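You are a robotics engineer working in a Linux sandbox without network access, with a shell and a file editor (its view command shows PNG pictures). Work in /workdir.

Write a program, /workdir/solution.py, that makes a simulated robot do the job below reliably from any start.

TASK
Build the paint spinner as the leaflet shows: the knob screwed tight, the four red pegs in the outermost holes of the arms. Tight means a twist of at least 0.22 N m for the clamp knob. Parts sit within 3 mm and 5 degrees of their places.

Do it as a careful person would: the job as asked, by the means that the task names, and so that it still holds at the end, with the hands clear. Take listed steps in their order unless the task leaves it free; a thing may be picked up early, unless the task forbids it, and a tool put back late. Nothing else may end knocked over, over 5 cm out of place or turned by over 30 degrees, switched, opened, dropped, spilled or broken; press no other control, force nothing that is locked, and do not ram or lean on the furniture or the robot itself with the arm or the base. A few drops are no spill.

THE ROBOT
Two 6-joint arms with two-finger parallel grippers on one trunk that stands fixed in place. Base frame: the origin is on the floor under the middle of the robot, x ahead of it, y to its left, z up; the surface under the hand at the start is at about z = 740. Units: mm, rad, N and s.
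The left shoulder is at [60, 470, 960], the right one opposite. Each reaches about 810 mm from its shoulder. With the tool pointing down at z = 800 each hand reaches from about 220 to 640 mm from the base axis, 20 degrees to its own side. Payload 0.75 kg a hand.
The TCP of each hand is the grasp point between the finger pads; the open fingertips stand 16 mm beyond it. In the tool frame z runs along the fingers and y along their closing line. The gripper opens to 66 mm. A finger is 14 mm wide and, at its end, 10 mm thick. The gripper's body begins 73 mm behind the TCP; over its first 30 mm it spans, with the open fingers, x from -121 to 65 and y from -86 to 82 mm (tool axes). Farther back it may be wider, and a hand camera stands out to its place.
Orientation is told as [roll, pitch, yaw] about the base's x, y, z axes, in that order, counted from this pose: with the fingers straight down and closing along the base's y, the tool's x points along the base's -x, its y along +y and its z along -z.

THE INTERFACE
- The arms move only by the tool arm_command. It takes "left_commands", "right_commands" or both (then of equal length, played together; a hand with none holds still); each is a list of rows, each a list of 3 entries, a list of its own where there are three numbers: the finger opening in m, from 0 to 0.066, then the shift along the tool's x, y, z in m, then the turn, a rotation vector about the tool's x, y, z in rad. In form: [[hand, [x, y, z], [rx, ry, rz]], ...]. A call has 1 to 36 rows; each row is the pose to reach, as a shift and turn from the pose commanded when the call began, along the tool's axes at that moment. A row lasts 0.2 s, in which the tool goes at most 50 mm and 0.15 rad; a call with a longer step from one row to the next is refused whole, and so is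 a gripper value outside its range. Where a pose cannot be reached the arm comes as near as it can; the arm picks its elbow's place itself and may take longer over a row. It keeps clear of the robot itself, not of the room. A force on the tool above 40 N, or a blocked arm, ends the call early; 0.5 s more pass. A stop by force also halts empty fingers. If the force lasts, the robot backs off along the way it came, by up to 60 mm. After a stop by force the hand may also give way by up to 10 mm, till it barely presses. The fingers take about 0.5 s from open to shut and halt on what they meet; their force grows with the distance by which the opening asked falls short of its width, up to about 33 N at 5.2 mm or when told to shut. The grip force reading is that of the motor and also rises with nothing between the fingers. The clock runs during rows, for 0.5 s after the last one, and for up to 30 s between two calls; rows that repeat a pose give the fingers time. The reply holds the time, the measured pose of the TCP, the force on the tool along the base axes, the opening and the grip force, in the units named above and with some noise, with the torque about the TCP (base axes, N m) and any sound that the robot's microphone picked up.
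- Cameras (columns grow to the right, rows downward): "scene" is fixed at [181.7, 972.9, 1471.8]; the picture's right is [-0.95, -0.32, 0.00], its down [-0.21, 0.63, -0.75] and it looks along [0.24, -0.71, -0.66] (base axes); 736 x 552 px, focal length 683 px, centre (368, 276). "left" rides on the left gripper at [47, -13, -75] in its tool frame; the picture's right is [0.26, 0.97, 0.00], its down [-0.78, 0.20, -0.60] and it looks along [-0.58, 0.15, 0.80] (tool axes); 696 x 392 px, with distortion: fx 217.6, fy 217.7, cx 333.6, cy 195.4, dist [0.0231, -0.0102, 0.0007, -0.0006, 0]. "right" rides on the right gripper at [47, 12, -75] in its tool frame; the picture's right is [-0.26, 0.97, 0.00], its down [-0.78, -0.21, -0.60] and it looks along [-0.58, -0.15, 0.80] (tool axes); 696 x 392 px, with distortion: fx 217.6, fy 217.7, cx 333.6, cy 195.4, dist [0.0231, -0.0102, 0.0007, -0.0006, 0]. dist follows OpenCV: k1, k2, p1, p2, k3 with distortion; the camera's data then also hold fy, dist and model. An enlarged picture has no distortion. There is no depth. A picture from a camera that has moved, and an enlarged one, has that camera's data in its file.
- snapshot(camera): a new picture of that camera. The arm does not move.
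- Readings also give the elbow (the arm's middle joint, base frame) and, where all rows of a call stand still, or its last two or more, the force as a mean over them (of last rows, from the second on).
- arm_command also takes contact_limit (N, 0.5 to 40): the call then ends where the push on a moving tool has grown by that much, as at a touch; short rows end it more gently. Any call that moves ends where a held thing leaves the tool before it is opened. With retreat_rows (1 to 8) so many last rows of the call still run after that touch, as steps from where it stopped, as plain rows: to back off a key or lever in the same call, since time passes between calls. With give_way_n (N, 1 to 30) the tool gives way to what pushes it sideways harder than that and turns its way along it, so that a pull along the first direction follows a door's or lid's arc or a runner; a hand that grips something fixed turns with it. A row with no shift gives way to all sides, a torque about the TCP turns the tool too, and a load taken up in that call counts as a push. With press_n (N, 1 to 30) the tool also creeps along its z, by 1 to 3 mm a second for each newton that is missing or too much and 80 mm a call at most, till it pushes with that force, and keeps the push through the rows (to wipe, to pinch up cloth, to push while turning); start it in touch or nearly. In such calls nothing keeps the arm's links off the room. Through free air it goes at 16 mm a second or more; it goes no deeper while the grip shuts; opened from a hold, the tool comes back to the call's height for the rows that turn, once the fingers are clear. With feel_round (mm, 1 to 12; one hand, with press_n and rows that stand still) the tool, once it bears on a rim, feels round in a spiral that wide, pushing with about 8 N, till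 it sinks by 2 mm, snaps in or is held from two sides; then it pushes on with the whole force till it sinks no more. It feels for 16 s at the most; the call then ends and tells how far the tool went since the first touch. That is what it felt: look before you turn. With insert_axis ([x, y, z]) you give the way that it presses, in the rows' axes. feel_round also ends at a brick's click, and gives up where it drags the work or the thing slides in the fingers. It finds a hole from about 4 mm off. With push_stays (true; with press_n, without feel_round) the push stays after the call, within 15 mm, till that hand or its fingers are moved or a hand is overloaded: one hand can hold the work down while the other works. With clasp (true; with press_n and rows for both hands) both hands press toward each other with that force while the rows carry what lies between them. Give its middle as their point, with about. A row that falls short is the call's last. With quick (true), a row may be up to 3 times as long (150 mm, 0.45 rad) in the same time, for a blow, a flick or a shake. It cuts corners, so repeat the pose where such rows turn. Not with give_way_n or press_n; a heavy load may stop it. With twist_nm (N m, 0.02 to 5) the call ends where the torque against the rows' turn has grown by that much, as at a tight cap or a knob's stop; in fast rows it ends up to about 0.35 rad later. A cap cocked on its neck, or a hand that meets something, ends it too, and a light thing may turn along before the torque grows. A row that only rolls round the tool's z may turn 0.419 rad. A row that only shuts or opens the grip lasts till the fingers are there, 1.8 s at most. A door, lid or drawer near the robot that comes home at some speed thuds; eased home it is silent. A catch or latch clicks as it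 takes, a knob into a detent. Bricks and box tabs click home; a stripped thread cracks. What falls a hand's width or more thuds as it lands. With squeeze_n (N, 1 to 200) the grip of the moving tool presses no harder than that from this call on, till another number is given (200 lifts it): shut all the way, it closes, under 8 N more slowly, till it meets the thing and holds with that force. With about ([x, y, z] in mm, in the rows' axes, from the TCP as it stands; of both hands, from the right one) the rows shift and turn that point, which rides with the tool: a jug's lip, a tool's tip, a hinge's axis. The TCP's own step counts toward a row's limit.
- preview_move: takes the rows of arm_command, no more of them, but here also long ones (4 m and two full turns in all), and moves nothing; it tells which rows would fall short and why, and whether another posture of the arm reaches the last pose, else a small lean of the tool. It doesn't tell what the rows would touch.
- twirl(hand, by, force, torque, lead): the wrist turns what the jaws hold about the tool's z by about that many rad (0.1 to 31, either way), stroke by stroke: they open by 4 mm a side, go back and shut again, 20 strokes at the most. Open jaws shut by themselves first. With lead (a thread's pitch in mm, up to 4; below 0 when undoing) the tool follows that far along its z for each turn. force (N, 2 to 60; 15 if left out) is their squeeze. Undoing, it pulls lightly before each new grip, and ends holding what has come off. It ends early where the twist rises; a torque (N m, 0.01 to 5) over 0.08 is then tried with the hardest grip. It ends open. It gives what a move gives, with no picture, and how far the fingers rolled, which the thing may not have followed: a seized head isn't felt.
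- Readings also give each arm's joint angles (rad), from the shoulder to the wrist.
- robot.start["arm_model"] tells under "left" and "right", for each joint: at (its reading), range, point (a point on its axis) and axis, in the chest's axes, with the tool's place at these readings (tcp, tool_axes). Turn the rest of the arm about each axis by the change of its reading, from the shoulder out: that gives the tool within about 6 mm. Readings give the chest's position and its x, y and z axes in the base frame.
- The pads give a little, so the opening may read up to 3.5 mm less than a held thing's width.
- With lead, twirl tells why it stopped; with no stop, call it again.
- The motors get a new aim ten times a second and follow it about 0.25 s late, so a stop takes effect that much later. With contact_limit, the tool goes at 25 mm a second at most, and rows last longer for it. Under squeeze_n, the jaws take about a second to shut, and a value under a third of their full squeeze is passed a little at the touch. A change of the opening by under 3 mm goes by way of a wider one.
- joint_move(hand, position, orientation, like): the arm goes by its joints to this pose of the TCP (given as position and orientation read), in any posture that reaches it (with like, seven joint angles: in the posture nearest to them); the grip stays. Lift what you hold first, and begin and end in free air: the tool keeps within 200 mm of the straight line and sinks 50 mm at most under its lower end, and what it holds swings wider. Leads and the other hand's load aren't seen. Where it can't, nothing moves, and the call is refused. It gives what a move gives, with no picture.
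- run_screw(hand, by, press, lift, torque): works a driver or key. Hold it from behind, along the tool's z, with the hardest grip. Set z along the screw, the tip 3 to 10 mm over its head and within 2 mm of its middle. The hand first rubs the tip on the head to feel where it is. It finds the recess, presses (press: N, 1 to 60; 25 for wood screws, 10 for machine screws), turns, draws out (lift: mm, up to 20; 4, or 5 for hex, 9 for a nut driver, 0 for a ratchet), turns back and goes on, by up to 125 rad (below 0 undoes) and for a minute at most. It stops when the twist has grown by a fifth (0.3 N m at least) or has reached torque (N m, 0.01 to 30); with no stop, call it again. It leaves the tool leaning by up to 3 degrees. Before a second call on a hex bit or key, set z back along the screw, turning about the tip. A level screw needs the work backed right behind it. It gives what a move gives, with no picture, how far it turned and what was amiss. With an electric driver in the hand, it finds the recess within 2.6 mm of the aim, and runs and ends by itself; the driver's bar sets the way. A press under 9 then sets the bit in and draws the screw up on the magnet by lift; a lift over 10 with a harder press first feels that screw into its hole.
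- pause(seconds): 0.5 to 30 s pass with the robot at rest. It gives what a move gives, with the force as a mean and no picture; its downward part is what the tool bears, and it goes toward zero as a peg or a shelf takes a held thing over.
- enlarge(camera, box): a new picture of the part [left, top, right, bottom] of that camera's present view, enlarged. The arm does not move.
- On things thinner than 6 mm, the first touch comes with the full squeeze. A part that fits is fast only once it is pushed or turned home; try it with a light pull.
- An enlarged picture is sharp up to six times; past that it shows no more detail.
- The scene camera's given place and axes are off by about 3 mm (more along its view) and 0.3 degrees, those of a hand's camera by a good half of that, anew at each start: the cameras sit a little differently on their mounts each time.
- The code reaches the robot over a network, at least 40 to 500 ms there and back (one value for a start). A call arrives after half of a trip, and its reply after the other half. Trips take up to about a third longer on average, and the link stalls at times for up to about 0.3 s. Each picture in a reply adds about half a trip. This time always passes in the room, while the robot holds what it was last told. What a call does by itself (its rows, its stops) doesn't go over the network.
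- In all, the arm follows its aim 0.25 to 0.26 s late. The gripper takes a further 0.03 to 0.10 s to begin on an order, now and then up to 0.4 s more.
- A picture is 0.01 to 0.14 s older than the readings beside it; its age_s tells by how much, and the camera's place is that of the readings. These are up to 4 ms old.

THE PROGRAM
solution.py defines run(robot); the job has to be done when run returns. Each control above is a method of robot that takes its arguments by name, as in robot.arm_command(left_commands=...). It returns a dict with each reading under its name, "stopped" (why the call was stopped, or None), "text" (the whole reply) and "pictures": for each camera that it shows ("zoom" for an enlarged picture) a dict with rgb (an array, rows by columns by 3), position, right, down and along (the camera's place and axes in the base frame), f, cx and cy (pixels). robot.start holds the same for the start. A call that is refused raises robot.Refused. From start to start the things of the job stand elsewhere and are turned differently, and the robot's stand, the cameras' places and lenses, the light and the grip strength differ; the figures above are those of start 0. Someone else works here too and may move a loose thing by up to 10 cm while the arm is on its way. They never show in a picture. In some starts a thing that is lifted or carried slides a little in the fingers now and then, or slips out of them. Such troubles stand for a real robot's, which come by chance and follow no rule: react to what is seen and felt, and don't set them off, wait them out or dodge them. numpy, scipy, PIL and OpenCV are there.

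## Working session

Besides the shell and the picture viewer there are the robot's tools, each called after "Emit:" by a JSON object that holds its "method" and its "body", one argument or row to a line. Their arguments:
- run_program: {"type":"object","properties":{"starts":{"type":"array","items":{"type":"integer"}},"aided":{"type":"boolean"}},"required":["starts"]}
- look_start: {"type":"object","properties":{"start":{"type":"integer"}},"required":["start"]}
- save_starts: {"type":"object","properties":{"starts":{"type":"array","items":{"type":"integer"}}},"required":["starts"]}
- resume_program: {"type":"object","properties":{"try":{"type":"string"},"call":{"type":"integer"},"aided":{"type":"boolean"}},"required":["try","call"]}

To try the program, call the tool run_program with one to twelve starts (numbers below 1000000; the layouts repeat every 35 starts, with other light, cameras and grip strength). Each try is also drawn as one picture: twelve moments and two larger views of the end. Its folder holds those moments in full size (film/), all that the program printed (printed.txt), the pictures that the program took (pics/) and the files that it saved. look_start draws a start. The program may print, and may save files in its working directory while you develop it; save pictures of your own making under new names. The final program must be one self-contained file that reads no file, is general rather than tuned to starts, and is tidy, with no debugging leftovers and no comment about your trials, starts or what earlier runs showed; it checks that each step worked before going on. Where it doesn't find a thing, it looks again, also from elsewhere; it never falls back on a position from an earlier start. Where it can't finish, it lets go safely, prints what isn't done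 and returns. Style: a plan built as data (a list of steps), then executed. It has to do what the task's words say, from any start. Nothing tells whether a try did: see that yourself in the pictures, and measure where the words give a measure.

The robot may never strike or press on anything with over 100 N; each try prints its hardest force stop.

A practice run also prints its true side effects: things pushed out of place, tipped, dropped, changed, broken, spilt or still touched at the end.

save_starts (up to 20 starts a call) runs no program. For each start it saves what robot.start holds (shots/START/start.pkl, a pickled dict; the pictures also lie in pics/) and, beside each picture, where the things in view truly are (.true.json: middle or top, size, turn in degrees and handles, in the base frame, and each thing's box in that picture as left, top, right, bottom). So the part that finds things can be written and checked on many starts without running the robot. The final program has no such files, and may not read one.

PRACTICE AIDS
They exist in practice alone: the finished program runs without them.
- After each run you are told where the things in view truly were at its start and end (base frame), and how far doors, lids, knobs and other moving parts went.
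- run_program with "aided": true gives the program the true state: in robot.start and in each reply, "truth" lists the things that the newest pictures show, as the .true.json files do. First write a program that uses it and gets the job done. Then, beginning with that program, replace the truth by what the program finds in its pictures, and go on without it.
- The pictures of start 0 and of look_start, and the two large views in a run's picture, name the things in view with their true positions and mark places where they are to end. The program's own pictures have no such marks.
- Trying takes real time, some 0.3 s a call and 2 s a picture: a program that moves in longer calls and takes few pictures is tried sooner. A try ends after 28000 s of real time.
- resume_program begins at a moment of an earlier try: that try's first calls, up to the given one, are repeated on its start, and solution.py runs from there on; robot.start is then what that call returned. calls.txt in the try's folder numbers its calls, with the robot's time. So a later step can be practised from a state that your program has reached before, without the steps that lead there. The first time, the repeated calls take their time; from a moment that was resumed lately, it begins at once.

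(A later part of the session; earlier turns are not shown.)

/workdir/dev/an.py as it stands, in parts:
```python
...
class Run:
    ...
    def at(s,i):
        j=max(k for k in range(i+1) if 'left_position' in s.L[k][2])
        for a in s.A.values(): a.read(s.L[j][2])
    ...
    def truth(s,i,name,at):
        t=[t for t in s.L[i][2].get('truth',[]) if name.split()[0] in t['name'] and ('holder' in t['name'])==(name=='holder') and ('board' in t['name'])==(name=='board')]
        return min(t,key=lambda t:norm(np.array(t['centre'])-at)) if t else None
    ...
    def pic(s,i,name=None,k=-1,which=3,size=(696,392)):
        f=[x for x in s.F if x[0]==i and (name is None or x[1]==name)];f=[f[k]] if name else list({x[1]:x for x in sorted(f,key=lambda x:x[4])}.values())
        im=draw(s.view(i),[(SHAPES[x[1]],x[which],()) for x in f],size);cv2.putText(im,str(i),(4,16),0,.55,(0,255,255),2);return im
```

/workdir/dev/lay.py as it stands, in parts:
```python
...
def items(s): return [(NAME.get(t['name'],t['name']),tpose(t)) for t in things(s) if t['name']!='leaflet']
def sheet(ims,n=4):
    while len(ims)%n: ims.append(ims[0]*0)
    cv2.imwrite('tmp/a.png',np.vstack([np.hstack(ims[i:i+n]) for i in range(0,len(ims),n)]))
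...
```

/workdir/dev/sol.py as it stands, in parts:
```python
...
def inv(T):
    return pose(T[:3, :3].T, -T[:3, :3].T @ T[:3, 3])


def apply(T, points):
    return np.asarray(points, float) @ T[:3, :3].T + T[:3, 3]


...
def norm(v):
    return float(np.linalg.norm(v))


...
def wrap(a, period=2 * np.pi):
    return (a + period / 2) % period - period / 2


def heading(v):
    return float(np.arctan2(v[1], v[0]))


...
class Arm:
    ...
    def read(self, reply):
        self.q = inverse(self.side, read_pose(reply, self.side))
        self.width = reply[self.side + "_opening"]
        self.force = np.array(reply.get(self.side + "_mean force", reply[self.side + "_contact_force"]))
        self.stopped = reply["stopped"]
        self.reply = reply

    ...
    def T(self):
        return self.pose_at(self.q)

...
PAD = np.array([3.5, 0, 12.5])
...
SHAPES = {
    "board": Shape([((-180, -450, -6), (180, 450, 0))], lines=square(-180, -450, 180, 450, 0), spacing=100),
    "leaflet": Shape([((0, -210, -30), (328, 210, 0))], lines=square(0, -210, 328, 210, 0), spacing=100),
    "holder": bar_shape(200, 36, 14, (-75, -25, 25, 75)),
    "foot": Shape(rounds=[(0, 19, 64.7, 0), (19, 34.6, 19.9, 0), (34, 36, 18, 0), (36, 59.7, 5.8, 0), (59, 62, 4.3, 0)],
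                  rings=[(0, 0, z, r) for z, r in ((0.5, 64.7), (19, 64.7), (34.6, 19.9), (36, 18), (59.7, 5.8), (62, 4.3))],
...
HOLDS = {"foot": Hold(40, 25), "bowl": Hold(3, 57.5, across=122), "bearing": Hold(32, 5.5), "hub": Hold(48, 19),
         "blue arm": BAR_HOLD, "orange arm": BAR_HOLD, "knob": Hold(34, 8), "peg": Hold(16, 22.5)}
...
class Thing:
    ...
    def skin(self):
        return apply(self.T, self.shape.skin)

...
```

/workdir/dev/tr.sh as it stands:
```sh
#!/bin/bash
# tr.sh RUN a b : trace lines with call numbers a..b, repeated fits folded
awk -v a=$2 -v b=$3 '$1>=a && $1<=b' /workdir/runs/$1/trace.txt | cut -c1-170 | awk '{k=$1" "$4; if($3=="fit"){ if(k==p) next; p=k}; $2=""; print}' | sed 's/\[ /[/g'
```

```bash
cd /workdir && dev/tr.sh 027_start3 209 318; cat > tmp/t.py <<'E'
import sys;sys.path.insert(0,'dev')
from an import *
r=Run('027_start3')
ns=[i for i in range(273,304) if r.L[i][0]=='enlarge'];print(ns)
sheet([r.pic(i) for i in ns[:6]],2)
E
python3 tmp/t.py
```

```text
209  seat blue arm(0, 0, 30) l-30/0.15(0.1)@[394. 241.]
211  fit hub 0.82 d [0.7 -0.5 0.1] tilt 0.5 err[1.5 3.2 0.1] t0
214  fit blue arm 0.88 d [0.8 -0.5 -2.3] tilt 1.2 err[2. 3.5 -1.1] t1
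214  fit hub 0.79 d [0.4 0. 0.6] tilt 0.7 err[1.9 3.4 0.6] t0
226  lower off [0.4 -0.3 -1.4] F [0.1 -0.8 6.3] w 19.0
227  fit blue arm 0.95 d [0. -0.1 0.1] tilt 1.0 err[1.7 3.3 -0.6] t1
227  fit hub 0.85 d [-0.3 0.6 0.1] tilt 0.7 err[1.5 3.9 0.1] t0
227  sits True [0. -1.5 -0.7] tilt 0.7
230  check_seated blue arm[395. 240. 815.] blue arm(0, 0, 30)
231  fit hub 0.77 d [0.4 -0.1 0. ] tilt 0.1 err[2.2 3.6 0. ] t0
231  fit blue arm 0.97 d [0.9 -0.1 -0.7] tilt 1.9 err[1.9 3.4 -0.7] t0
231  sits True [0.4 -0.8 -0.7] tilt 1.8
231  fit_part orange arm(0, 0, 0)
231  take orange arm[478. -91. 746.] r-30/-0.00(0.0)@[478. -91.]
235  fit orange arm 1.00 d [-0.4 0.3 0.1] tilt 0.5 err[4.6 4.8 0.1] t0
235  fit peg 0.73 d [2.3 -0.8 -0.8] tilt 0.6 err[7.6 5.9 -1. ] t0
237  fit orange arm 1.00 d [-0.3 0.2 0.1] tilt 0.1 err[4.7 4.7 0.1] t0
239  fit orange arm 1.00 d [0.1 -0.1 0.3] tilt 0.3 err[4.8 4.6 0.3] t0
246  stand r-30/-0.00(0.1)@[332. -63.]
249  fit knob 0.79 d [-0.4 0.6 -1. ] tilt 0.1 err[3.7 3.6 -1.2] t0
251  fit orange arm 1.00 d [0.4 0.5 -0.2] tilt 0.8 err[3.5 3.6 -0.2] t0
256  lower off [0.6 -0.3 0.9] F [-1.2 -2.5 9.4] w 19.1
260  fit orange arm 1.00 d [0.3 0.4 -1.1] tilt 0.7 err[3.7 3.4 -1.1] t0
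260  take orange arm[333. -63. 745.] l-30/-0.00(0.6)@[333. -63.]
264  fit orange arm 0.99 d [0.4 -0.3 0.2] tilt 0.5 err[4.2 3. -0.9] t0
264  fit knob 0.84 d [0.5 0.6 -1.8] tilt 0.0 err[4.6 3.5 -2.1] t0
266  fit orange arm 1.00 d [0.5 -0.3 -0.8] tilt 0.8 err[4.3 3.1 -0.8] t0
268  fit orange arm 1.00 d [-0. -0. -0.8] tilt 1.1 err[4.2 3. -0.8] t0
273  seat orange arm(0, 0, 0) l-30/-0.00(0.6)@[395. 241.]
276  fit blue arm 0.99 d [-0.1 -1. -1.5] tilt 0.3 err[1.1 2.6 -1.5] t0
279  fit orange arm 0.98 d [0.7 1.7 1.3] tilt 0.7 err[2.1 3.9 1.3] t1
279  fit blue arm 1.00 d [0. -0.1 -0.6] tilt 0.5 err[1.1 2.5 -0.6] t0
287  lower off [0.8 -0.2 18.4] F [0.9 0.8 12.7] w 18.9
288  fit orange arm 0.96 d [0.1 0.1 0.2] tilt 0.9 err[1.7 4.2 0.6] t1
288  fit blue arm 0.98 d [0.4 -0.6 -1.6] tilt 0.4 err[1.5 1.9 -1.6] t0
288  sits False [-1. -0.7 19.2] tilt 0.6
291  fit blue arm 0.99 d [-0.5 0.7 -1.7] tilt 0.3 err[1. 2.5 -1.7] t0
294  fit orange arm 0.95 d [0.1 0.1 0.3] tilt 0.3 err[2.1 4.7 1.1] t2
294  fit blue arm 0.99 d [0.2 0. -0.7] tilt 0.5 err[1.2 2.6 -0.7] t0
302  lower off [0. 0.4 18.1] F [-4.3 4.1 8.3] w 18.9
303  fit orange arm 0.96 d [-0. -0.2 -0.1] tilt 0.8 err[2.5 4.6 1.3] t2
303  fit blue arm 0.99 d [-1. 0.1 -1.5] tilt 0.3 err[0.2 2.7 -1.5] t1
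303  sits False [-2. -1. 18.8] tilt 0.8
306  fit blue arm 1.00 d [0.7 -0.1 -1.6] tilt 0.2 err[0.9 2.6 -1.6] t0
310  fit orange arm 0.95 d [0. -0.1 -0.1] tilt 0.2 err[1.5 4.4 0.6] t3
310  fit blue arm 0.99 d [0. -0.1 -0.8] tilt 0.5 err[0.9 2.5 -0.8] t0
317  lower off [0.1 1. 17.2] F [-0.8 0.6 8.8] w 18.9
318  fit orange arm 0.94 d [0.1 0.3 0.2] tilt 0.4 err[2.1 4.8 1.2] t2
318  fit blue arm 0.99 d [-0.6 -0.2 -1.8] tilt 0.3 err[0.3 3.2 -1.8] t0
318  sits False [-0.8 -2.2 17.9] tilt 0.5
[276, 279, 288, 291, 294, 303]
```

View /workdir/tmp/a.png

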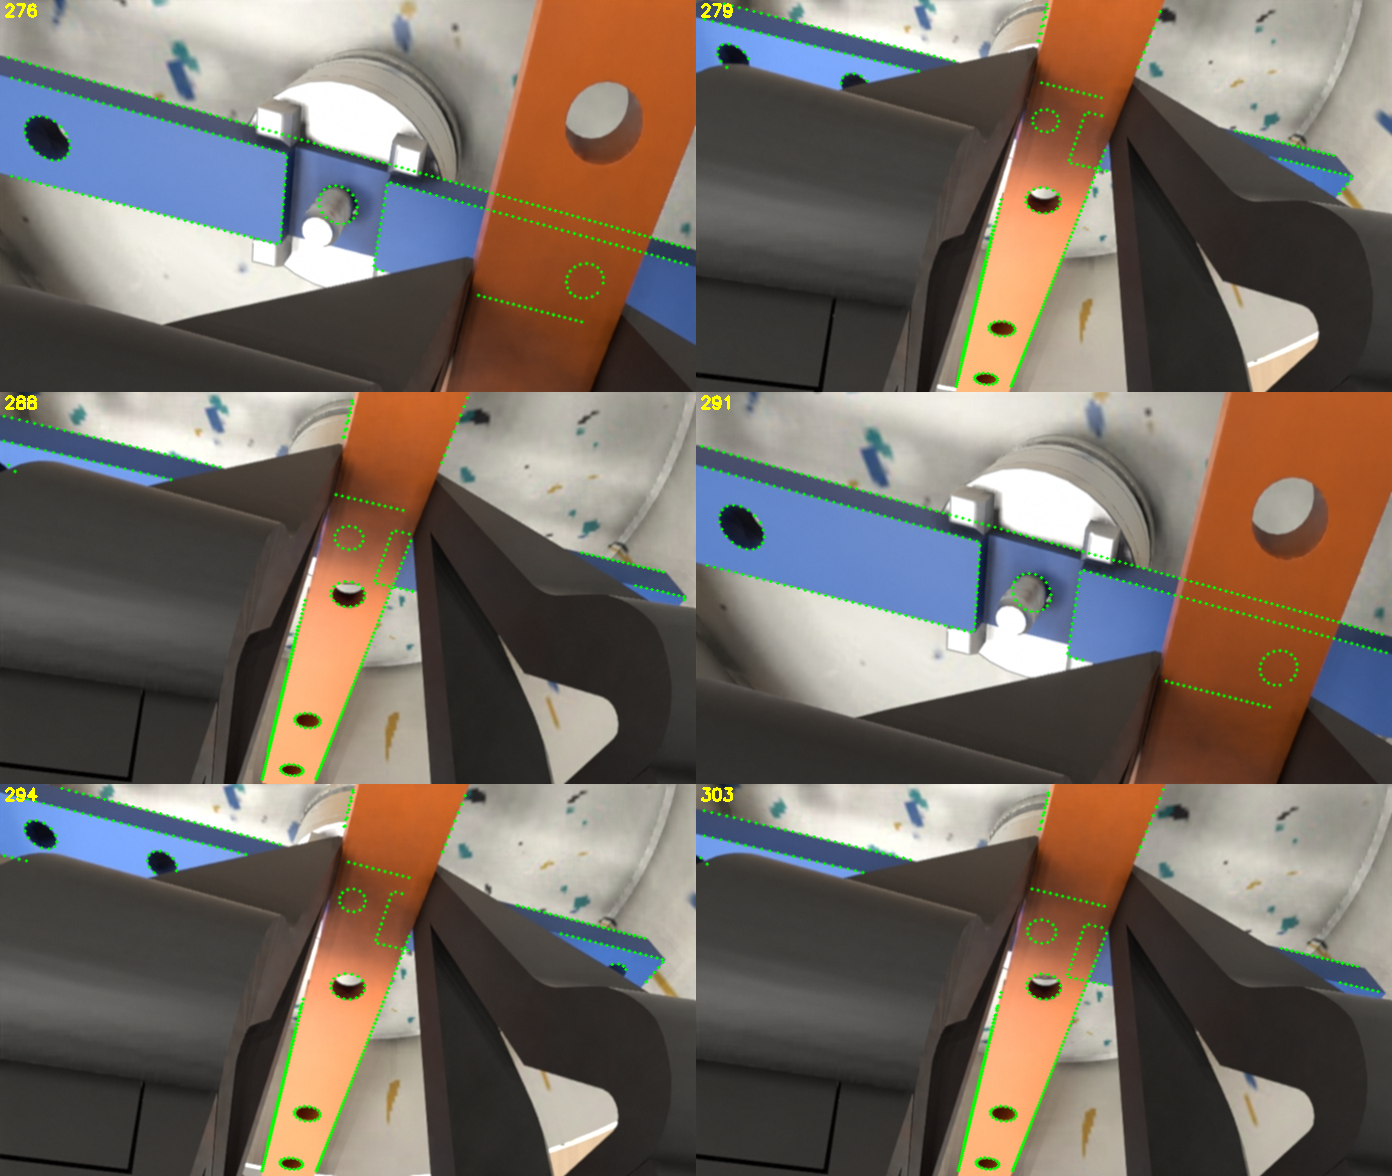

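```bash
cd /workdir && dev/tr.sh 027_start4 345 575 | grep -v "fit " | paste -sd'|' | sed 's/  */ /g; s/|/\n/g' | head -70; python3 - <<'E'
import sys;sys.path.insert(0,'dev')
from an import *
r=Run('027_start4')
for i in range(470,500):
    n,k,rep=r.L[i]
    if n!='arm_command': continue
    r.at(i);t=r.truth(i,'knob',np.zeros(3));h=r.truth(i,'hub',np.zeros(3))
    print(i,len(k.get('left_commands',[])),{a:b for a,b in k.items() if 'comm' not in a},r.A['left'].T[:3,3],'q5 %.2f'%r.A['left'].q[5],rep['left_opening'],rep['left_moment'],r.A['right'].T[:3,3],t['yaw'],h['yaw'],h['tilt'],rep['stopped'] and rep['stopped'][:60])
print(r.L[497][2]['text'])
E
```

```text
345 sits True [-0.2 -0.1 0.8] tilt 0.7
345 tighten
345 look_at_rotor
363 screw
365 roll 0.00 of -0.00 M 0.01 z 848.0
372 roll 2.38 of 2.40 M 0.03 z 853.7
374 roll -2.39 of -2.40 M -0.06 z 853.6
381 roll 2.39 of 2.40 M 0.09 z 850.8
383 roll -2.40 of -2.41 M -0.04 z 850.6
389 roll 2.39 of 2.40 M 0.03 z 852.0
391 roll -2.39 of -2.40 M 0.0 z 852.0
394 roll 2.39 of 2.40 M 0.06 z 852.3
396 roll -2.39 of -2.40 M 0.0 z 852.5
399 roll 2.39 of 2.40 M 0.04 z 852.2
401 roll -2.39 of -2.40 M -0.02 z 852.6
404 roll 2.39 of 2.40 M 0.05 z 853.0
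406 roll -2.40 of -2.40 M 0.06 z 853.3
412 roll 2.39 of 2.40 M 0.04 z 851.6
414 roll -2.38 of -2.40 M 0.01 z 852.1
416 roll 2.38 of 2.40 M 0.0 z 852.1
418 roll -2.40 of -2.41 M 0.03 z 852.7
420 roll 2.39 of 2.40 M 0.03 z 852.8
422 roll -2.37 of -2.39 M 0.01 z 852.8
424 roll 2.38 of 2.40 M 0.1 z 853.0
426 roll -2.39 of -2.41 M -0.02 z 853.2
430 roll 2.39 of 2.40 M 0.06 z 851.9
432 roll -2.38 of -2.40 M 0.0 z 852.3
434 roll 2.39 of 2.40 M 0.0 z 852.4
436 roll -2.39 of -2.40 M -0.01 z 852.6
438 roll 2.38 of 2.40 M 0.05 z 852.7
440 roll -2.39 of -2.40 M 0.0 z 853.1
444 roll 2.39 of 2.40 M 0.01 z 852.1
446 roll -2.40 of -2.41 M -0.05 z 852.4
448 roll 2.38 of 2.40 M 0.04 z 852.6
450 roll -2.37 of -2.39 M 0.01 z 852.7
452 roll 2.38 of 2.40 M 0.19 z 852.9
454 roll -2.37 of -2.40 M 0.0 z 853.1
459 roll 0.42 of 2.40 M -0.03 z 852.6 stopped in row 3 (le
461 roll -0.40 of -0.41 M -0.01 z 852.6
467 roll 0.22 of 2.40 M 0.01 z 852.1 stopped in row 3 (le
469 roll -0.20 of -0.21 M -0.05 z 852.2
476 roll 0.64 of 1.00 M -0.08 z 852.1 stopped in row 24 (l
477 roll -0.20 of -0.20 M -0.06 z 852.0
479 roll -0.42 of -0.42 M 0.0 z 852.2
485 roll 0.29 of 1.00 M 0.01 z 852.6 stopped in row 12 (l
486 roll -0.20 of -0.20 M -0.02 z 852.3
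488 roll -0.08 of -0.08 M 0.03 z 852.5
490 roll 0.24 of 1.00 M 0.03 z 852.7 stopped in row 10 (l
491 roll -0.20 of -0.20 M 0.01 z 852.5
493 roll -0.03 of -0.04 M 0.01 z 852.8
498 roll 0.24 of 1.00 M -0.03 z 852.0 stopped in row 10 (l
499 roll -0.19 of -0.20 M -0.07 z 851.7
499 TROUBLE the knob does not get tight
503 tighten
503 look_at_rotor
523 screw
525 roll 0.00 of -0.00 M -0.01 z 853.8
530 roll 0.97 of 2.40 M -0.04 z 852.0 stopped in row 6 (le
532 roll -0.94 of -0.96 M -0.03 z 851.8
538 roll 0.54 of 2.40 M 0.04 z 852.4 stopped in row 4 (le
540 roll -0.52 of -0.53 M 0.03 z 852.5
546 roll 0.55 of 1.00 M -0.03 z 852.6 stopped in row 21 (l
547 roll -0.19 of -0.20 M -0.07 z 852.6
549 roll -0.33 of -0.34 M -0.04 z 852.7
555 roll 0.60 of 1.00 M 0.01 z 852.3 stopped in row 22 (l
556 roll -0.20 of -0.20 M 0.0 z 852.2
558 roll -0.39 of -0.40 M 0.02 z 852.3
562 roll 0.28 of 1.00 M -0.02 z 853.6 stopped in row 11 (l
563 roll -0.20 of -0.20 M -0.05 z 853.5
565 roll -0.06 of -0.07 M -0.01 z 853.5
470 2 {} [400.5 199.4 851.3] q5 -2.10 45.9 [0.15, 0.13, -0.04] [326.4 105.5 806.2] -10.0 162.0 0 None
471 2 {} [400.  199.2 851.2] q5 -2.10 45.9 [-0.1, -0.16, -0.03] [326.4 105.4 806.1] -10.0 162.0 0 None
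472 2 {} [400.3 199.4 851.5] q5 -2.10 45.9 [-0.11, -0.07, 0.03] [326.4 105.4 806.1] -10.0 162.0 0 None
473 2 {} [400.4 199.3 851.7] q5 -2.10 45.9 [-0.02, 0.0, -0.04] [326.4 105.3 806. ] -10.0 162.0 0 None
474 0 {} [400.5 199.3 851.8] q5 -2.10 45.9 [0.01, 0.0, 0.0] [326.2 105.4 806. ] -10.0 162.0 0 None
475 2 {'squeeze_n': 200} [400.6 199.1 852.1] q5 -2.10 33.0 [0.14, 0.21, 0.03] [326.3 105.5 806.2] -10.0 162.0 0 None
476 34 {'twist_nm': 0.35} [402.5 200.  852.1] q5 -1.46 32.4 [-0.01, -0.17, -0.08] [320.3 108.6 806.9] -30.0 145.0 1 stopped in row 24 (left hand): the torque grew by the amount
477 5 {} [402.8 200.5 852. ] q5 -1.66 32.4 [-0.01, 0.0, -0.06] [320.2 108.3 806.7] -18.0 157.0 1 None
478 2 {} [402.3 200.5 852.1] q5 -1.67 46.0 [-0.08, -0.16, -0.04] [320.2 108.2 806.6] -18.0 157.0 0 None
479 2 {} [402.3 200.4 852.2] q5 -2.09 46.0 [-0.05, -0.02, 0.0] [320.1 108.2 806.5] -18.0 157.0 0 None
480 2 {} [400.5 199.2 853.4] q5 -2.10 46.0 [-0.13, -0.14, -0.04] [320.2 108.3 806.6] -18.0 157.0 0 None
481 2 {} [399.3 199.7 852. ] q5 -2.10 46.0 [0.09, 0.15, 0.02] [320.2 108.4 806.7] -18.0 157.0 0 None
482 2 {} [399.6 199.2 852.1] q5 -2.10 46.0 [0.06, 0.02, 0.0] [320.3 108.4 806.8] -18.0 157.0 0 None
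483 2 {} [399.9 199.  852.2] q5 -2.11 46.0 [0.01, 0.08, 0.0] [320.3 108.5 806.9] -18.0 157.0 0 None
484 2 {'squeeze_n': 200} [400.  199.2 852.3] q5 -2.11 32.7 [0.1, 0.15, 0.06] [320.4 108.6 806.9] -18.0 157.0 1 None
485 34 {'twist_nm': 0.35} [400.4 198.8 852.6] q5 -1.82 32.9 [-0.05, -0.13, 0.01] [315.7 111.2 807.2] -34.0 142.0 1 stopped in row 12 (left hand): the torque grew by the amount
486 5 {} [400.8 199.3 852.3] q5 -2.01 32.9 [0.09, 0.08, -0.02] [315.8 111.1 807.1] -23.0 154.0 1 None
487 2 {} [400.3 199.4 852.4] q5 -2.02 45.5 [-0.09, -0.12, -0.02] [315.8 111.  807.1] -23.0 154.0 0 None
488 1 {} [400.6 199.3 852.5] q5 -2.10 45.5 [0.02, 0.04, 0.03] [315.8 111.  807.1] -23.0 154.0 0 None
489 2 {'squeeze_n': 200} [400.6 199.3 852.6] q5 -2.10 32.3 [-0.1, -0.15, -0.02] [315.8 111.  807.1] -23.0 154.0 0 None
490 34 {'twist_nm': 0.35} [401.2 198.7 852.7] q5 -1.86 32.3 [-0.04, -0.11, 0.03] [314.2 112.  807.5] -36.0 141.0 1 stopped in row 10 (left hand): the torque grew by the amount
491 5 {} [401.2 199.3 852.5] q5 -2.06 32.3 [0.12, 0.19, 0.01] [314.1 112.1 807.5] -25.0 152.0 0 None
492 2 {} [400.9 199.4 852.8] q5 -2.06 46.2 [-0.09, -0.13, -0.05] [314.2 112.  807.5] -25.0 152.0 0 None
493 1 {} [401.4 199.  852.8] q5 -2.09 46.2 [0.06, 0.15, 0.01] [314.2 112.  807.5] -25.0 152.0 0 None
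494 2 {} [401.7 200.  852.8] q5 -2.10 46.2 [-0.14, -0.07, -0.05] [314.2 112.  807.5] -25.0 152.0 0 None
495 2 {} [400.6 199.  851.6] q5 -2.10 46.2 [-0.13, -0.12, -0.03] [314.2 111.9 807.5] -25.0 152.0 0 None
496 2 {} [400.5 199.  851.7] q5 -2.10 46.2 [0.05, 0.04, -0.03] [314.3 111.9 807.5] -25.0 152.0 0 None
497 2 {'squeeze_n': 200} [400.8 199.  851.8] q5 -2.10 32.4 [0.08, 0.06, -0.01] [314.3 111.8 807.5] -25.0 152.0 0 None
498 34 {'twist_nm': 0.35} [401.1 198.7 852. ] q5 -1.86 32.4 [-0.09, -0.12, -0.03] [312.8 112.7 807.9] -37.0 140.0 1 stopped in row 10 (left hand): the torque grew by the amount
499 5 {} [401.3 199.4 851.7] q5 -2.06 32.4 [-0.09, -0.13, -0.07] [312.9 112.6 807.9] -26.0 151.0 0 None
time_s: 918.9
left_position: [403.5, 195.8, 851.3]
left_orientation: [-0.053, -0.075, 1.332]
left_contact_force: [1.0, -1.1, -0.5]
left_mean force: [0.52, -0.29, -0.18]
left_moment: [0.08, 0.06, -0.01]
left_opening: 32.4
left_grasp_force: 25.5
left_joint angles: [0.714, 0.436, 0.0, 1.684, -0.106, 1.011, 2.1]
left_elbow: [196.4, 351.6, 1206.8]
right_position: [319.0, 108.4, 806.9]
right_orientation: [0.686, -0.039, -0.543]
right_contact_force: [1.2, 2.5, 1.3]
right_mean force: [1.09, 2.63, 0.29]
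right_moment: [-0.16, 0.03, -0.04]
right_opening: 65.9
right_grasp_force: 0.5
right_joint angles: [1.19, 0.806, 0.0, 1.34, -0.396, 0.344, 2.049]
right_elbow: [159.4, -231.1, 1125.2]
left joints allow a turn about the tool's z of: [5.061, -0.873]
chest position: [-0.0, 0.0, 960.1]
chest axes: [[1.0, 0.0, 0.0], [0.0, 1.0, 0.0], [0.0, 0.0, 1.0]]
```

```bash
cd /workdir && python3 - <<'E'
import sys;sys.path.insert(0,'dev')
from an import *
for run,a,b in (('027_start5',44,54),('027_start5',66,72),('027_start5',102,110),('027_start2',44,53),('027_start1',44,53),('027_start3',44,53)):
  r=Run(run);print(run)
  for i in range(a,b):
    n,k,rep=r.L[i]
    if n!='arm_command': continue
    s='left' if 'left_commands' in k else 'right'
    r.at(i);t=r.truth(i,'foot',np.zeros(3));rows=k[s+'_commands']
    if len(rows)>4 or rep['stopped']: print(i,s,len(rows),np.array(rows[-1][1])*1000,r.A[s].T[:3,3],'q2 %.2f'%r.A[s].q[2],rep[s+'_opening'],rep[s+'_contact_force'],t and t['centre'],rep['stopped'] and rep['stopped'][:100])
E
python3 - <<'E'
import sys;sys.path.insert(0,'/workdir/dev')
from an import *
r=Run('027_start4');print(r.L[498][2]['stopped']);print(r.L[459][2]['stopped']);print(r.L[498][2]['text'][:600]); print(r.L[498][2]['truth'][:3])
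E
```

```text
027_start5
49 left 16 [ -2.2 102.2 -19.5] [493.3 121.1 785.4] q2 1.04 39.7 [-0.2, -16.7, -3.7] [495.0, 121.0, 777.0] None
53 left 9 [ -8.3  -1.2 -59. ] [492.2 119.7 828.8] q2 1.01 57.7 [-1.1, 0.3, -2.8] [495.0, 121.0, 777.0] None
027_start5
68 left 7 [ -3.1  33.  -10.7] [492.2 122.5 785. ] q2 1.03 39.7 [-4.7, -15.5, 7.4] [495.0, 121.0, 777.0] None
027_start5
102 left 7 [13.7  1.  39.3] [493.3 121.  784.9] q2 1.04 57.7 [-0.3, -0.2, 10.0] [496.0, 122.0, 777.0] None
106 left 7 [ -6.7  33.5 -27.2] [493.6 122.4 785.3] q2 1.04 40.0 [-5.1, -13.6, -1.2] [496.0, 122.0, 777.0] None
027_start2
49 left 9 [ 19.8  31.2 -19.7] [457.9 177.9 785.2] q2 1.47 39.8 [7.0, -14.9, -3.5] [451.0, 182.0, 777.0] None
027_start1
49 left 7 [ -5.8   1.  -34.3] [438.4 472.4 831.1] q2 1.96 3.5 [-0.3, 0.7, -6.2] [544.0, 8.0, 777.0] None
50 left 17 [ 77.   47.1 -12.3] [368.  514.9 862.5] q2 2.20 3.5 [1.5, 0.1, 2.0] [544.0, 8.0, 777.0] None
52 left 7 [-0.6  0.8 34.3] [368.  517.1 827.6] q2 2.23 3.5 [1.0, 0.2, 0.2] [544.0, 8.0, 777.0] None
027_start3
49 left 23 [141.7 -72.3 -12.4] [396.7 238.8 785.2] q2 1.88 39.4 [13.1, -1.4, -9.5] [393.0, 237.0, 777.0] None
stopped in row 10 (left hand): the torque grew by the amount asked; the commanded pose is now the measured one
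stopped in row 3 (left hand): the torque grew by the amount asked; the commanded pose is now the measured one
time_s: 921.9
left_position: [403.8, 195.5, 851.4]
left_orientation: [-0.035, -0.082, 1.096]
left_contact_force: [-0.4, 1.1, 1.2]
left_moment: [-0.09, -0.12, -0.03]
left_opening: 32.4
left_grasp_force: 25.2
left_joint angles: [0.714, 0.436, 0.0, 1.684, -0.103, 1.009, 1.861]
left_elbow: [195.6, 352.9, 1206.5]
right_position: [317.5, 109.4, 807.3]
right_orientation: [0.688, -0.037, -0.541]
right_contact_force: [1.2, 2.0, -0.6]
right_moment: [0.0, 0.04, 0.02]
right_opening: 65.9
right_grasp_force: 0.6
right_joint angles: [1.194, 0.806, 0.0, 1.34, -0.398, 0.344, 2.053]
right_elbow: [158.6, -230.6,
[{'name': 'spinner foot', 'centre': [403.0, 199.0, 777.0], 'size': [130.0, 130.0, 62.0], 'yaw': -154.0, 'tilt': 0, 'foot_top_z': [746.0, 808.0]}, {'name': 'splash bowl', 'centre': [403.0, 199.0, 810.0], 'size': [250.0, 250.0, 84.0], 'yaw': 48.0, 'tilt': 0, 'foot_top_z': [768.0, 852.0]}, {'name': 'ball bearing', 'centre': [403.0, 199.0, 787.0], 'size': [32.0, 32.0, 10.0], 'yaw': -144.0, 'tilt': 0, 'foot_top_z': [782.0, 792.0]}]
```

```bash
cd /workdir && cat > dev/slips.py <<'E'
import sys;sys.path.insert(0,'/workdir/dev')
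from an import *
for d in sorted(sum((glob.glob('/workdir/runs/'+a) for a in sys.argv[1:]),[])):
    r=Run(os.path.basename(d));prev={};lifts=0
    for i,(n,k,rep) in enumerate(r.L):
        if n!='arm_command': continue
        if rep['stopped'] and 'torque' not in rep['stopped']: print(r.dir[-11:],i,'STOP',rep['stopped'][:150])
        snd=[l for l in rep['text'].split('\n') if l.startswith(('sound','heard')) or 'thud' in l]
        if snd: print(r.dir[-11:],i,snd)
        for s in('left','right'):
            if s+'_commands' not in k: continue
            r.A[s].read(rep);T=r.A[s].T;w=rep[s+'_opening']
            if k[s+'_commands'][-1][0]>0: prev.pop(s,None);continue
            tr=[t for t in rep.get('truth',[]) if 'board' not in t['name']]
            if s not in prev:
                lifts+=1;t=min(tr,key=lambda t:norm(np.array(t['centre'])-apply(T,PAD))-(110 if 'bowl' in t['name'] and w<8 else 0)) if tr else dict(name='?',centre=(0,0,0));prev[s]=(t['name'],apply(inv(T),t['centre']),w,i);continue
            name,p,w0,i0=prev[s];c=[apply(inv(T),t['centre']) for t in tr if t['name']==name]
            q=min(c,key=lambda x:norm(x-p)) if c else p
            if (norm(q-p)>3.5 and 'foot' not in name) or abs(w-w0)>2: print(r.dir[-11:],i,'grip',lifts,'+%d'%(i-i0),name,'moved',q-p,'w',w0,w,'z %.0f'%T[2,3])
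            prev[s]=(name,q,w,i0)
E
python3 dev/slips.py '027_*' '026_*'
```

```text
/026_start4 423 grip 9 +2 clamp knob moved [-3.5  1.1  0.7] w 32.7 32.2 z 910
/026_start4 516 STOP stopped in row 2 (left hand): the force on the tool passed its limit at 40 N (the readings are from after the stop); the commanded pose is now the mea
/027_start0 201 grip 6 +1 spinner hub moved [ 3.9  0.4 21.7] w 46.5 6.5 z 799
/027_start0 203 grip 6 +3 spinner hub moved [-13.3   0.8  -0.6] w 6.5 6.9 z 887
/027_start1 130 grip 4 +2 ball bearing moved [1.3 2.2 4.3] w 30.0 30.0 z 867
/027_start1 209 grip 6 +2 blue spinner arm moved [ 2.5  5.2 -0.5] w 19.2 19.2 z 905
/027_start1 269 grip 8 +2 orange spinner arm moved [-3.3 -1.9  0.6] w 18.9 18.9 z 902
/027_start1 316 grip 8 +49 orange spinner arm moved [ 2.5  4.4 -0.7] w 18.9 18.9 z 815
/027_start1 342 grip 9 +2 orange spinner arm moved [-3.5 -4.6  1.3] w 18.8 18.8 z 901
/027_start1 392 grip 9 +52 orange spinner arm moved [ 2.6  4.6 -0.7] w 18.8 18.8 z 813
/027_start1 418 grip 10 +2 orange spinner arm moved [-2.5 -5.2  0.5] w 19.4 18.8 z 901
/027_start1 477 grip 11 +2 clamp knob moved [-3.4  2.3 -0.7] w 32.8 32.8 z 815
/027_start1 505 grip 12 +2 clamp knob moved [ 3.7  3.8 -0.3] w 32.4 32.4 z 904
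/027_start1 548 grip 13 +1 clamp knob moved [ 3.5 -6.8 -0.6] w 33.0 32.9 z 852
/027_start1 556 grip 14 +1 clamp knob moved [ 3.  -7.2 -0.4] w 33.4 33.4 z 854
/027_start1 564 grip 15 +1 clamp knob moved [ 3.2 -7.   0.6] w 32.3 32.3 z 851
/027_start1 572 grip 16 +1 clamp knob moved [ 3.6 -6.6 -0.2] w 33.4 33.4 z 852
/027_start1 580 grip 17 +1 clamp knob moved [ 3.  -6.3 -0.1] w 32.3 32.3 z 852
/027_start1 585 grip 18 +1 clamp knob moved [ 3.1 -8.  -0.5] w 33.0 33.0 z 852
/027_start1 590 grip 19 +1 clamp knob moved [ 3.1 -6.2  0.2] w 32.7 32.7 z 853
/027_start1 597 grip 20 +1 clamp knob moved [ 3.  -8.  -0.5] w 33.2 33.2 z 852
/027_start1 601 grip 21 +1 clamp knob moved [ 3.3 -7.1  0.1] w 32.9 32.9 z 852
/027_start1 605 grip 22 +1 clamp knob moved [ 2.9 -7.6 -0.3] w 33.2 33.2 z 852
/027_start1 609 grip 23 +1 clamp knob moved [ 3.7 -6.9  0.2] w 33.0 33.0 z 852
/027_start1 613 grip 24 +1 clamp knob moved [ 2.7 -7.3 -0. ] w 32.9 32.9 z 853
/027_start1 621 grip 25 +1 clamp knob moved [ 3.5 -7.6 -0.1] w 33.3 33.3 z 853
/027_start1 629 grip 26 +1 clamp knob moved [ 3.3 -7.8 -0.7] w 32.3 32.3 z 851
/027_start1 633 grip 27 +1 clamp knob moved [ 2.9 -7.3 -0.3] w 33.4 33.4 z 852
/027_start1 637 grip 28 +1 clamp knob moved [ 3.7 -7.2  0.2] w 32.4 32.5 z 852
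/027_start1 648 grip 30 +1 clamp knob moved [4.1 0.1 0.2] w 32.5 33.2 z 853
/027_start1 679 grip 34 +1 clamp knob moved [ 4.2 -0.9  1. ] w 32.8 32.2 z 854
/027_start1 708 grip 35 +1 clamp knob moved [ 2.8 -2.1  0.4] w 33.3 33.3 z 851
/027_start1 751 grip 40 +1 clamp knob moved [ 4.3 -0.6  0. ] w 33.0 32.4 z 853
/027_start1 791 grip 42 +1 clamp knob moved [ 4.6 -1.2  0.1] w 33.2 33.2 z 852
/027_start1 828 grip 46 +1 clamp knob moved [ 3.5 -1.6  0.6] w 32.9 32.3 z 853
/027_start1 868 grip 48 +1 clamp knob moved [ 3.8 -3.2 -0.8] w 33.1 33.4 z 852
/027_start1 895 grip 52 +1 clamp knob moved [ 3.8 -0.1  0.2] w 33.0 32.2 z 852
/027_start2 185 grip 5 +2 ball bearing moved [ 2.7 -1.4 -3.1] w 30.5 30.3 z 898
/027_start2 186 grip 5 +3 ball bearing moved [ 1.1 -3.5 -2.7] w 30.3 30.2 z 816
/027_start2 212 grip 6 +2 ball bearing moved [3.6 1.3 1.8] w 30.1 30.1 z 866
/027_start2 322 grip 9 +2 blue spinner arm moved [0.1 3.9 2. ] w 19.0 19.0 z 899
/027_start2 363 grip 10 +2 orange spinner arm moved [-1.  -3.3 -1.6] w 18.9 18.9 z 895
/027_start2 405 grip 11 +17 orange spinner arm moved [0.1 1.2 3.7] w 18.8 18.9 z 880
/027_start2 436 grip 11 +48 orange spinner arm moved [2.3 4.7 0.4] w 18.9 18.9 z 813
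/027_start2 461 grip 12 +2 orange spinner arm moved [-2.7 -4.1 -0.1] w 18.9 18.9 z 902
/027_start2 510 grip 12 +51 orange spinner arm moved [3.  3.5 0.2] w 18.9 18.9 z 812
/027_start2 534 grip 13 +2 orange spinner arm moved [-2.2 -4.1 -0.3] w 19.1 19.1 z 904
/027_start2 584 grip 13 +52 orange spinner arm moved [2.7 3.8 0.4] w 19.0 19.0 z 813
/027_start2 609 grip 14 +2 orange spinner arm moved [-1.7 -4.3  3.6] w 18.9 18.9 z 904
/027_start3 103 STOP stopped in row 1 (right hand): the force on the tool passed its limit at 40 N (the readings are from after the stop); the commanded pose is now the me
/027_start3 104 grip 3 +1 ball bearing moved [-0.4  1.6  0.1] w 34.1 30.1 z 776
/027_start3 247 grip 7 +2 orange spinner arm moved [ 0.3 -5.4 -1.4] w 19.1 19.1 z 830
/027_start3 248 grip 7 +3 orange spinner arm moved [-4. -3. -0.] w 19.1 19.1 z 811
/027_start3 274 grip 8 +2 orange spinner arm moved [-3.9  0.8  0. ] w 18.9 18.9 z 889
/027_start3 275 grip 8 +3 orange spinner arm moved [-1.4  5.6  0.9] w 18.9 18.9 z 898
/027_start3 321 grip 8 +49 orange spinner arm moved [-0.8 -3.4  0. ] w 18.9 18.9 z 813
/027_start3 397 STOP stopped in row 1 (left hand): the force on the tool passed its limit at 40 N (the readings are from after the stop); the commanded pose is now the mea
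/027_start4 372 grip 10 +1 clamp knob moved [ 0.2  3.8 -0.4] w 32.6 32.6 z 854
/027_start4 394 grip 13 +1 clamp knob moved [ 1.4  3.6 -0. ] w 33.3 33.3 z 852
/027_start4 416 grip 17 +1 clamp knob moved [ 2.   3.1 -0.1] w 33.0 32.9 z 852
/027_start4 420 grip 18 +1 clamp knob moved [0.3 3.6 0.1] w 33.3 33.3 z 853
/027_start4 424 grip 19 +1 clamp knob moved [ 1.3  3.3 -0. ] w 32.6 32.4 z 853
/027_start4 434 grip 21 +1 clamp knob moved [ 1.1  3.7 -0.1] w 32.5 32.5 z 852
/027_start4 438 grip 22 +1 clamp knob moved [ 1.1  3.6 -0.1] w 33.3 33.3 z 853
/027_start5 85 STOP stopped in row 1 (left hand): the force on the tool passed its limit at 40 N (the readings are from after the stop); the commanded pose is now the mea
```

```bash
cd /workdir && python3 - <<'E'
import sys;sys.path.insert(0,'dev')
from an import *
for run,a,b in (('027_start3',98,105),('027_start3',392,399),('027_start5',81,87)):
  r=Run(run);print(run)
  for i in range(a,b):
    n,k,rep=r.L[i]
    if n!='arm_command': print(i,n);continue
    s='left' if 'left_commands' in k else 'right'
    r.at(i);rows=k[s+'_commands'];print(i,s,len(rows),rows[-1][0],np.array(rows[-1][1])*1000,r.A[s].T[:3,3],rep[s+'_opening'],rep[s+'_contact_force'],rep['stopped'] and rep['stopped'][:20])
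E
dev/tr.sh 027_start3 88 104; dev/tr.sh 027_start3 386 398
```

```text
027_start3
98 enlarge
99 right 3 0.05 [-0.3  0.1 13.7] [ 411.  -304.7  764.8] 50.1 [1.9, 0.6, 2.8] None
100 right 6 0.05 [-0.6 -0.4  7.9] [ 410.6 -305.   757.9] 49.9 [-3.0, -0.9, 18.6] None
101 right 2 0.05 [-4.  -0.6 -0.9] [ 410.8 -305.1  757.9] 50.0 [-13.3, -5.5, 18.4] None
102 right 2 0.05 [-0.7  0.1  0.6] [ 410.8 -305.1  757.9] 49.9 [-13.7, -6.8, 16.1] None
103 right 2 0.0 [0 0 0] [ 413.1 -305.5  758.1] 34.1 [-0.2, 2.9, 4.2] stopped in row 1 (ri
104 right 7 0.0 [ -4.1  -2.9 -28.6] [ 411.6 -308.   776.1] 30.1 [0.2, 0.2, -5.0] None
027_start3
392 left 3 0.0 [-1.3  4.   9. ] [438.5 458.2 767. ] 18.8 [-5.3, -0.6, 1.6] None
393 left 2 0.0 [-0.7  0.8 -0.1] [439.  458.1 767.6] 18.8 [-5.6, 0.0, 1.1] None
394 left 3 0.0 [-0.9  1.7  3.1] [440.4 459.1 765.4] 18.8 [-7.1, 0.0, 4.4] None
395 left 3 0.0 [ 0.3 -1.6  3.4] [442.4 459.1 765.2] 18.8 [-6.7, 0.7, 10.3] None
396 left 2 0.0 [ 0.  0. -0.] [442.7 459.  765.2] 18.8 [-7.9, 1.0, 10.4] None
397 left 2 0.038 [0 0 0] [441.9 458.5 764.2] 32.9 [-1.1, -0.4, -0.1] stopped in row 1 (le
398 left 9 0.038 [-14.4   2.6 -56.4] [443.2 458.7 811. ] 38.1 [-0.6, 0.4, -4.3] None
027_start5
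81 left 3 0.058 [ 0.4 -1.7 13. ] [492.9 121.3 791.9] 57.7 [1.9, -1.4, 1.8] None
82 left 6 0.058 [ 0.8 -0.6  8.1] [491.9 122.4 785. ] 57.4 [-1.1, 1.3, 11.5] None
83 left 2 0.058 [-0.1 -0.5  0.9] [491.9 122.  784.7] 57.2 [-1.1, 2.6, 11.6] None
84 left 2 0.058 [-0.1 -0.3  0.6] [492.  122.  784.7] 57.2 [-0.9, 2.3, 12.5] None
85 left 2 0.0 [0 0 0] [491.8 120.9 785.2] 39.7 [2.4, -1.0, 6.3] stopped in row 1 (le
86 left 7 0.0 [ -3.2  33.6 -16. ] [491.8 122.6 785.4] 39.7 [-1.5, -16.9, -4.0] None
89  check_seated bowl[394. 241. 769.] bowl(0, 0, 22)
90  fit foot 0.52 d [-0. 0.8 -1.5] tilt 0.2 err[1.9 3. -1.5] t0
90  fit bowl 0.81 d [0.2 0.4 0.5] tilt 0.4 err[1.4 3.4 -1. ] t0
90  sits True [0.2 0.4 0.5] tilt 0.4
90  fit_part bearing(0, 0, 36)
90  take bearing[409. -306. 740.] r0/-0.00(0.0)@[409. -306.]
94  fit bearing 0.87 d [-0.3 -0.3 0.1] tilt 0.1 err[4.9 4.3 -0.2] t0
96  fit bearing 0.99 d [-0.4 -0.3 -0.2] tilt 0.2 err[4.7 4.3 -0.4] t0
98  fit bearing 0.97 d [0.8 -0.1 -1.2] tilt 0.3 err[5.5 4.2 -1.4] t0
104  stand r0/-0.00(0.0)@[309. -19.]
386  TROUBLE the orange arm does not go on
387  stand l-30/0.15(0.0)@[460. 438.]
391  fit orange arm 0.97 d [0.2 -0.1 -0.1] tilt 2.0 err[-2. 4.7 0.9] t2
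395  lower off [1.4 0.9 3.4] F [-6.7 0.7 10.3] w 18.8
```

```bash
cd /workdir && cat > dev/bias.py <<'E'
import sys;sys.path.insert(0,'/workdir/dev')
from an import *
from collections import defaultdict
ALIAS={'spindle':'foot','collar':'bowl'}
S=defaultdict(lambda:defaultdict(list))
for d in sorted(sum((glob.glob('/workdir/runs/'+a) for a in sys.argv[1:]),[])):
    r=Run(os.path.basename(d));best={}
    for f in r.F:
        if f[0]>38 and f[4]>0.6 and f[1]!='?' and r.L[f[0]][0]=='enlarge' and f[4]>best.get(f[:2],[0]*5)[4]: best[f[:2]]=f
    for (n,name),(_,_,g,T,q,v) in best.items():
        nm=ALIAS.get(name,name);c=apply(T,(0,0,SHAPES[nm].skin[:,2].max()/2));t=r.truth(n,nm,c)
        if not t or norm(c-t['centre'])>12: continue
        r.at(n);a=r.A[r.L[n][1]['camera']];held=a.width<a.width*0+HOLDS[nm].width+2 and a.width>HOLDS[nm].width-5 and norm(apply(a.T,PAD)-c)<(140 if nm=='bowl' else 90 if 'arm' in nm else 20)
        ctx='held' if held else 'bench' if T[2,3]<755 and name!='spindle' else 'seat'
        S[name,ctx][d[-2:]].append((c[2]-t['centre'][2],apply(a.T,a.mount[:3,3])[2]-c[2]))
for k in sorted(S):
    m=[np.mean(v,0) for v in S[k].values()];print('%-11s %-6s'%k,'n %3d'%sum(map(len,S[k].values())),'z %.1f of %.0f'%tuple(np.mean(m,0)),np.array(m)[:,0],'sd %.1f'%np.mean([np.std(np.array(v)[:,0]) for v in S[k].values()]))
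E
python3 dev/bias.py '027_*'
```

```text
bearing     bench  n  19 z -2.1 of 117 [-1.7 -2.7 -1.7 -2.3 -2.2] sd 0.8
bearing     held   n  13 z -1.3 of 83 [-1.6 -0.7 -1.6 -1.7 -1.1] sd 0.5
bearing     seat   n   5 z -0.3 of 129 [-0.3 -0.3 -0.3 -0.2 -0.2] sd 0.0
blue arm    bench  n  11 z -0.7 of 109 [-0.4 -1.3 -0.6 -0.5] sd 0.2
blue arm    held   n 108 z -0.6 of 110 [-0.5 -0.4 -1.2 -0.4] sd 0.3
blue arm    seat   n   6 z -0.5 of 121 [-0.4 -0.6 -0.7 -0.1] sd 0.1
bowl        bench  n  16 z 0.4 of 135 [ 0.   0.2  0.6 -0.2  1.2] sd 0.1
bowl        seat   n   5 z -0.5 of 148 [-0.2 -0.7 -0.8 -1.   0.4] sd 0.0
collar      held   n  29 z 0.0 of 102 [-0.7  0.1  0.5 -0.7  0.8] sd 0.3
foot        bench  n  49 z 0.0 of 134 [-0.2 -0.3  0.1  0.2  0.1  0.4] sd 0.9
hub         bench  n  13 z -1.2 of 101 [-0.9 -1.5 -1.8 -1.5 -0.4] sd 0.1
hub         held   n   9 z -0.6 of 70 [-1.3 -0.6 -0.5 -0.6 -0. ] sd 0.3
hub         seat   n  20 z -0.2 of 119 [-0.2 -0.7  0.1 -0.1] sd 0.3
knob        bench  n  10 z 0.3 of 110 [0.6 0.1] sd 0.8
knob        held   n   6 z 0.1 of 81 [0.  0.1] sd 0.3
knob        seat   n   2 z 0.4 of 131 [0.3 0.5] sd 0.0
orange arm  bench  n  44 z 0.0 of 117 [ 0.1 -0.  -0.1  0.1] sd 0.6
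orange arm  held   n  77 z 0.4 of 80 [0.1 0.6 0.9 0.1] sd 0.6
orange arm  seat   n  26 z -0.3 of 152 [-0.4 -0.2] sd 0.2
spindle     seat   n  29 z -0.2 of 140 [-0.5 -0.2 -0.3 -0.3  0. ] sd 0.4
```

```bash
cd /workdir && cat > tmp/t.py <<'E'
import sys;sys.path.insert(0,'dev')
from an import *
ims=[]
for run,ns in (('027_start1',(282,297,356,388,434,455)),('027_start2',(403,474,547,566,620,653))):
  r=Run(run)
  for n in ns:
    g=lambda k:r.truth(n,k,np.zeros(3)) or dict(centre=0,yaw=0,tilt=0)
    o,b,h,f=g('orange'),g('blue'),g('hub'),g('bowl')
    F={x[1]:x[3] for x in r.F if x[0]==n+1}
    print(n,'o',o['centre'],o['tilt'],'b',b['centre'],b['tilt'],'hub',h['centre'],h['tilt'],'bowl',f['centre'],'dyaw',(o['yaw']-b['yaw'])%180-90,(o['yaw']-h['yaw']+45)%90-45,'seen %.1f'%np.degrees(wrap(heading(F['orange arm'][:3,0])-heading(F['blue arm'][:3,0])-np.pi/2,np.pi)))
    if n in(356,388,297,566,547,653): ims.append(r.pic(n+1,size=(560,315)))
sheet(ims,3)
r=Run('027_start1')
for i in range(376,389):
    r.at(i);rep=r.L[i][2];print(i,r.A['left'].T[:3,3],rep.get('left_contact_force'),r.truth(i,'orange',np.zeros(3))['centre'])
E
python3 tmp/t.py
```

```text
282 o [478.0, 162.0, 839.0] 2 b [479.0, 165.0, 822.0] 0 hub [478.0, 165.0, 813.0] 0 bowl [478.0, 165.0, 810.0] dyaw 0.0 0.0 seen -0.3
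297 o [478.0, 164.0, 834.0] 1 b [478.0, 164.0, 822.0] 0 hub [478.0, 165.0, 812.0] 0 bowl [478.0, 165.0, 810.0] dyaw 0.0 0.0 seen 0.2
356 o [479.0, 164.0, 828.0] 0 b [479.0, 164.0, 822.0] 1 hub [479.0, 164.0, 813.0] 1 bowl [478.0, 165.0, 810.0] dyaw 0.0 0.0 seen -1.6
388 o [479.0, 164.0, 828.0] 1 b [479.0, 164.0, 822.0] 1 hub [479.0, 164.0, 813.0] 0 bowl [478.0, 164.0, 810.0] dyaw 0.0 0.0 seen -0.2
434 o [479.0, 164.0, 828.0] 1 b [479.0, 164.0, 822.0] 0 hub [478.0, 164.0, 812.0] 0 bowl [478.0, 164.0, 810.0] dyaw 0.0 0.0 seen 0.2
455 o [478.0, 164.0, 822.0] 1 b [478.0, 164.0, 822.0] 0 hub [478.0, 164.0, 812.0] 0 bowl [478.0, 164.0, 810.0] dyaw 0.0 0.0 seen -0.2
403 o [452.0, 182.0, 838.0] 1 b [451.0, 182.0, 822.0] 0 hub [451.0, 183.0, 812.0] 0 bowl [451.0, 183.0, 810.0] dyaw 0.0 0.0 seen -0.1
474 o [453.0, 182.0, 838.0] 2 b [452.0, 182.0, 822.0] 1 hub [452.0, 182.0, 813.0] 1 bowl [451.0, 183.0, 810.0] dyaw -1.0 -1.0 seen -0.6
547 o [453.0, 182.0, 834.0] 0 b [452.0, 182.0, 822.0] 1 hub [452.0, 182.0, 813.0] 1 bowl [452.0, 183.0, 810.0] dyaw 0.0 0.0 seen -0.5
566 o [452.0, 182.0, 828.0] 1 b [452.0, 182.0, 822.0] 0 hub [452.0, 182.0, 812.0] 0 bowl [452.0, 183.0, 810.0] dyaw 0.0 -1.0 seen 0.3
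620 o [453.0, 182.0, 834.0] 2 b [453.0, 182.0, 822.0] 3 hub [452.0, 182.0, 813.0] 1 bowl [452.0, 183.0, 810.0] dyaw 0.0 0.0 seen -0.7
653 o [453.0, 182.0, 828.0] 1 b [453.0, 182.0, 822.0] 1 hub [452.0, 182.0, 813.0] 1 bowl [452.0, 183.0, 810.0] dyaw 0.0 0.0 seen -0.3
376 [482.  192.6 890.8] [7.4, -4.5, -0.2] [478.0, 164.0, 878.0]
377 [480.  192.4 868.3] [0.0, -0.4, 2.1] [476.0, 164.0, 855.0]
378 [482.6 191.6 870.1] [-2.5, 0.8, -3.9] [479.0, 163.0, 857.0]
379 [482.6 191.6 870.1] None [479.0, 163.0, 858.0]
380 [482.1 192.5 860.5] [0.6, -0.2, 2.4] [478.0, 164.0, 848.0]
381 [481.8 192.5 857.5] [-0.6, -0.5, 1.9] [478.0, 164.0, 845.0]
382 [481.3 192.  854.7] [-0.3, 0.0, 1.8] [478.0, 163.0, 842.0]
383 [482.  192.6 851.6] [-0.3, 0.1, 1.5] [479.0, 164.0, 839.0]
384 [482.3 192.2 850.3] [0.9, 0.6, 4.1] [479.0, 164.0, 838.0]
385 [481.6 192.5 846.7] [0.5, 0.7, 5.4] [478.0, 164.0, 834.0]
386 [482.3 192.5 842.6] [1.1, 0.3, 1.7] [479.0, 164.0, 830.0]
387 [482.  192.6 841. ] [-3.2, 2.8, 1.7] [478.0, 164.0, 828.0]
388 [482.7 192.3 840.6] [-0.7, 3.1, 10.9] [479.0, 164.0, 828.0]
```

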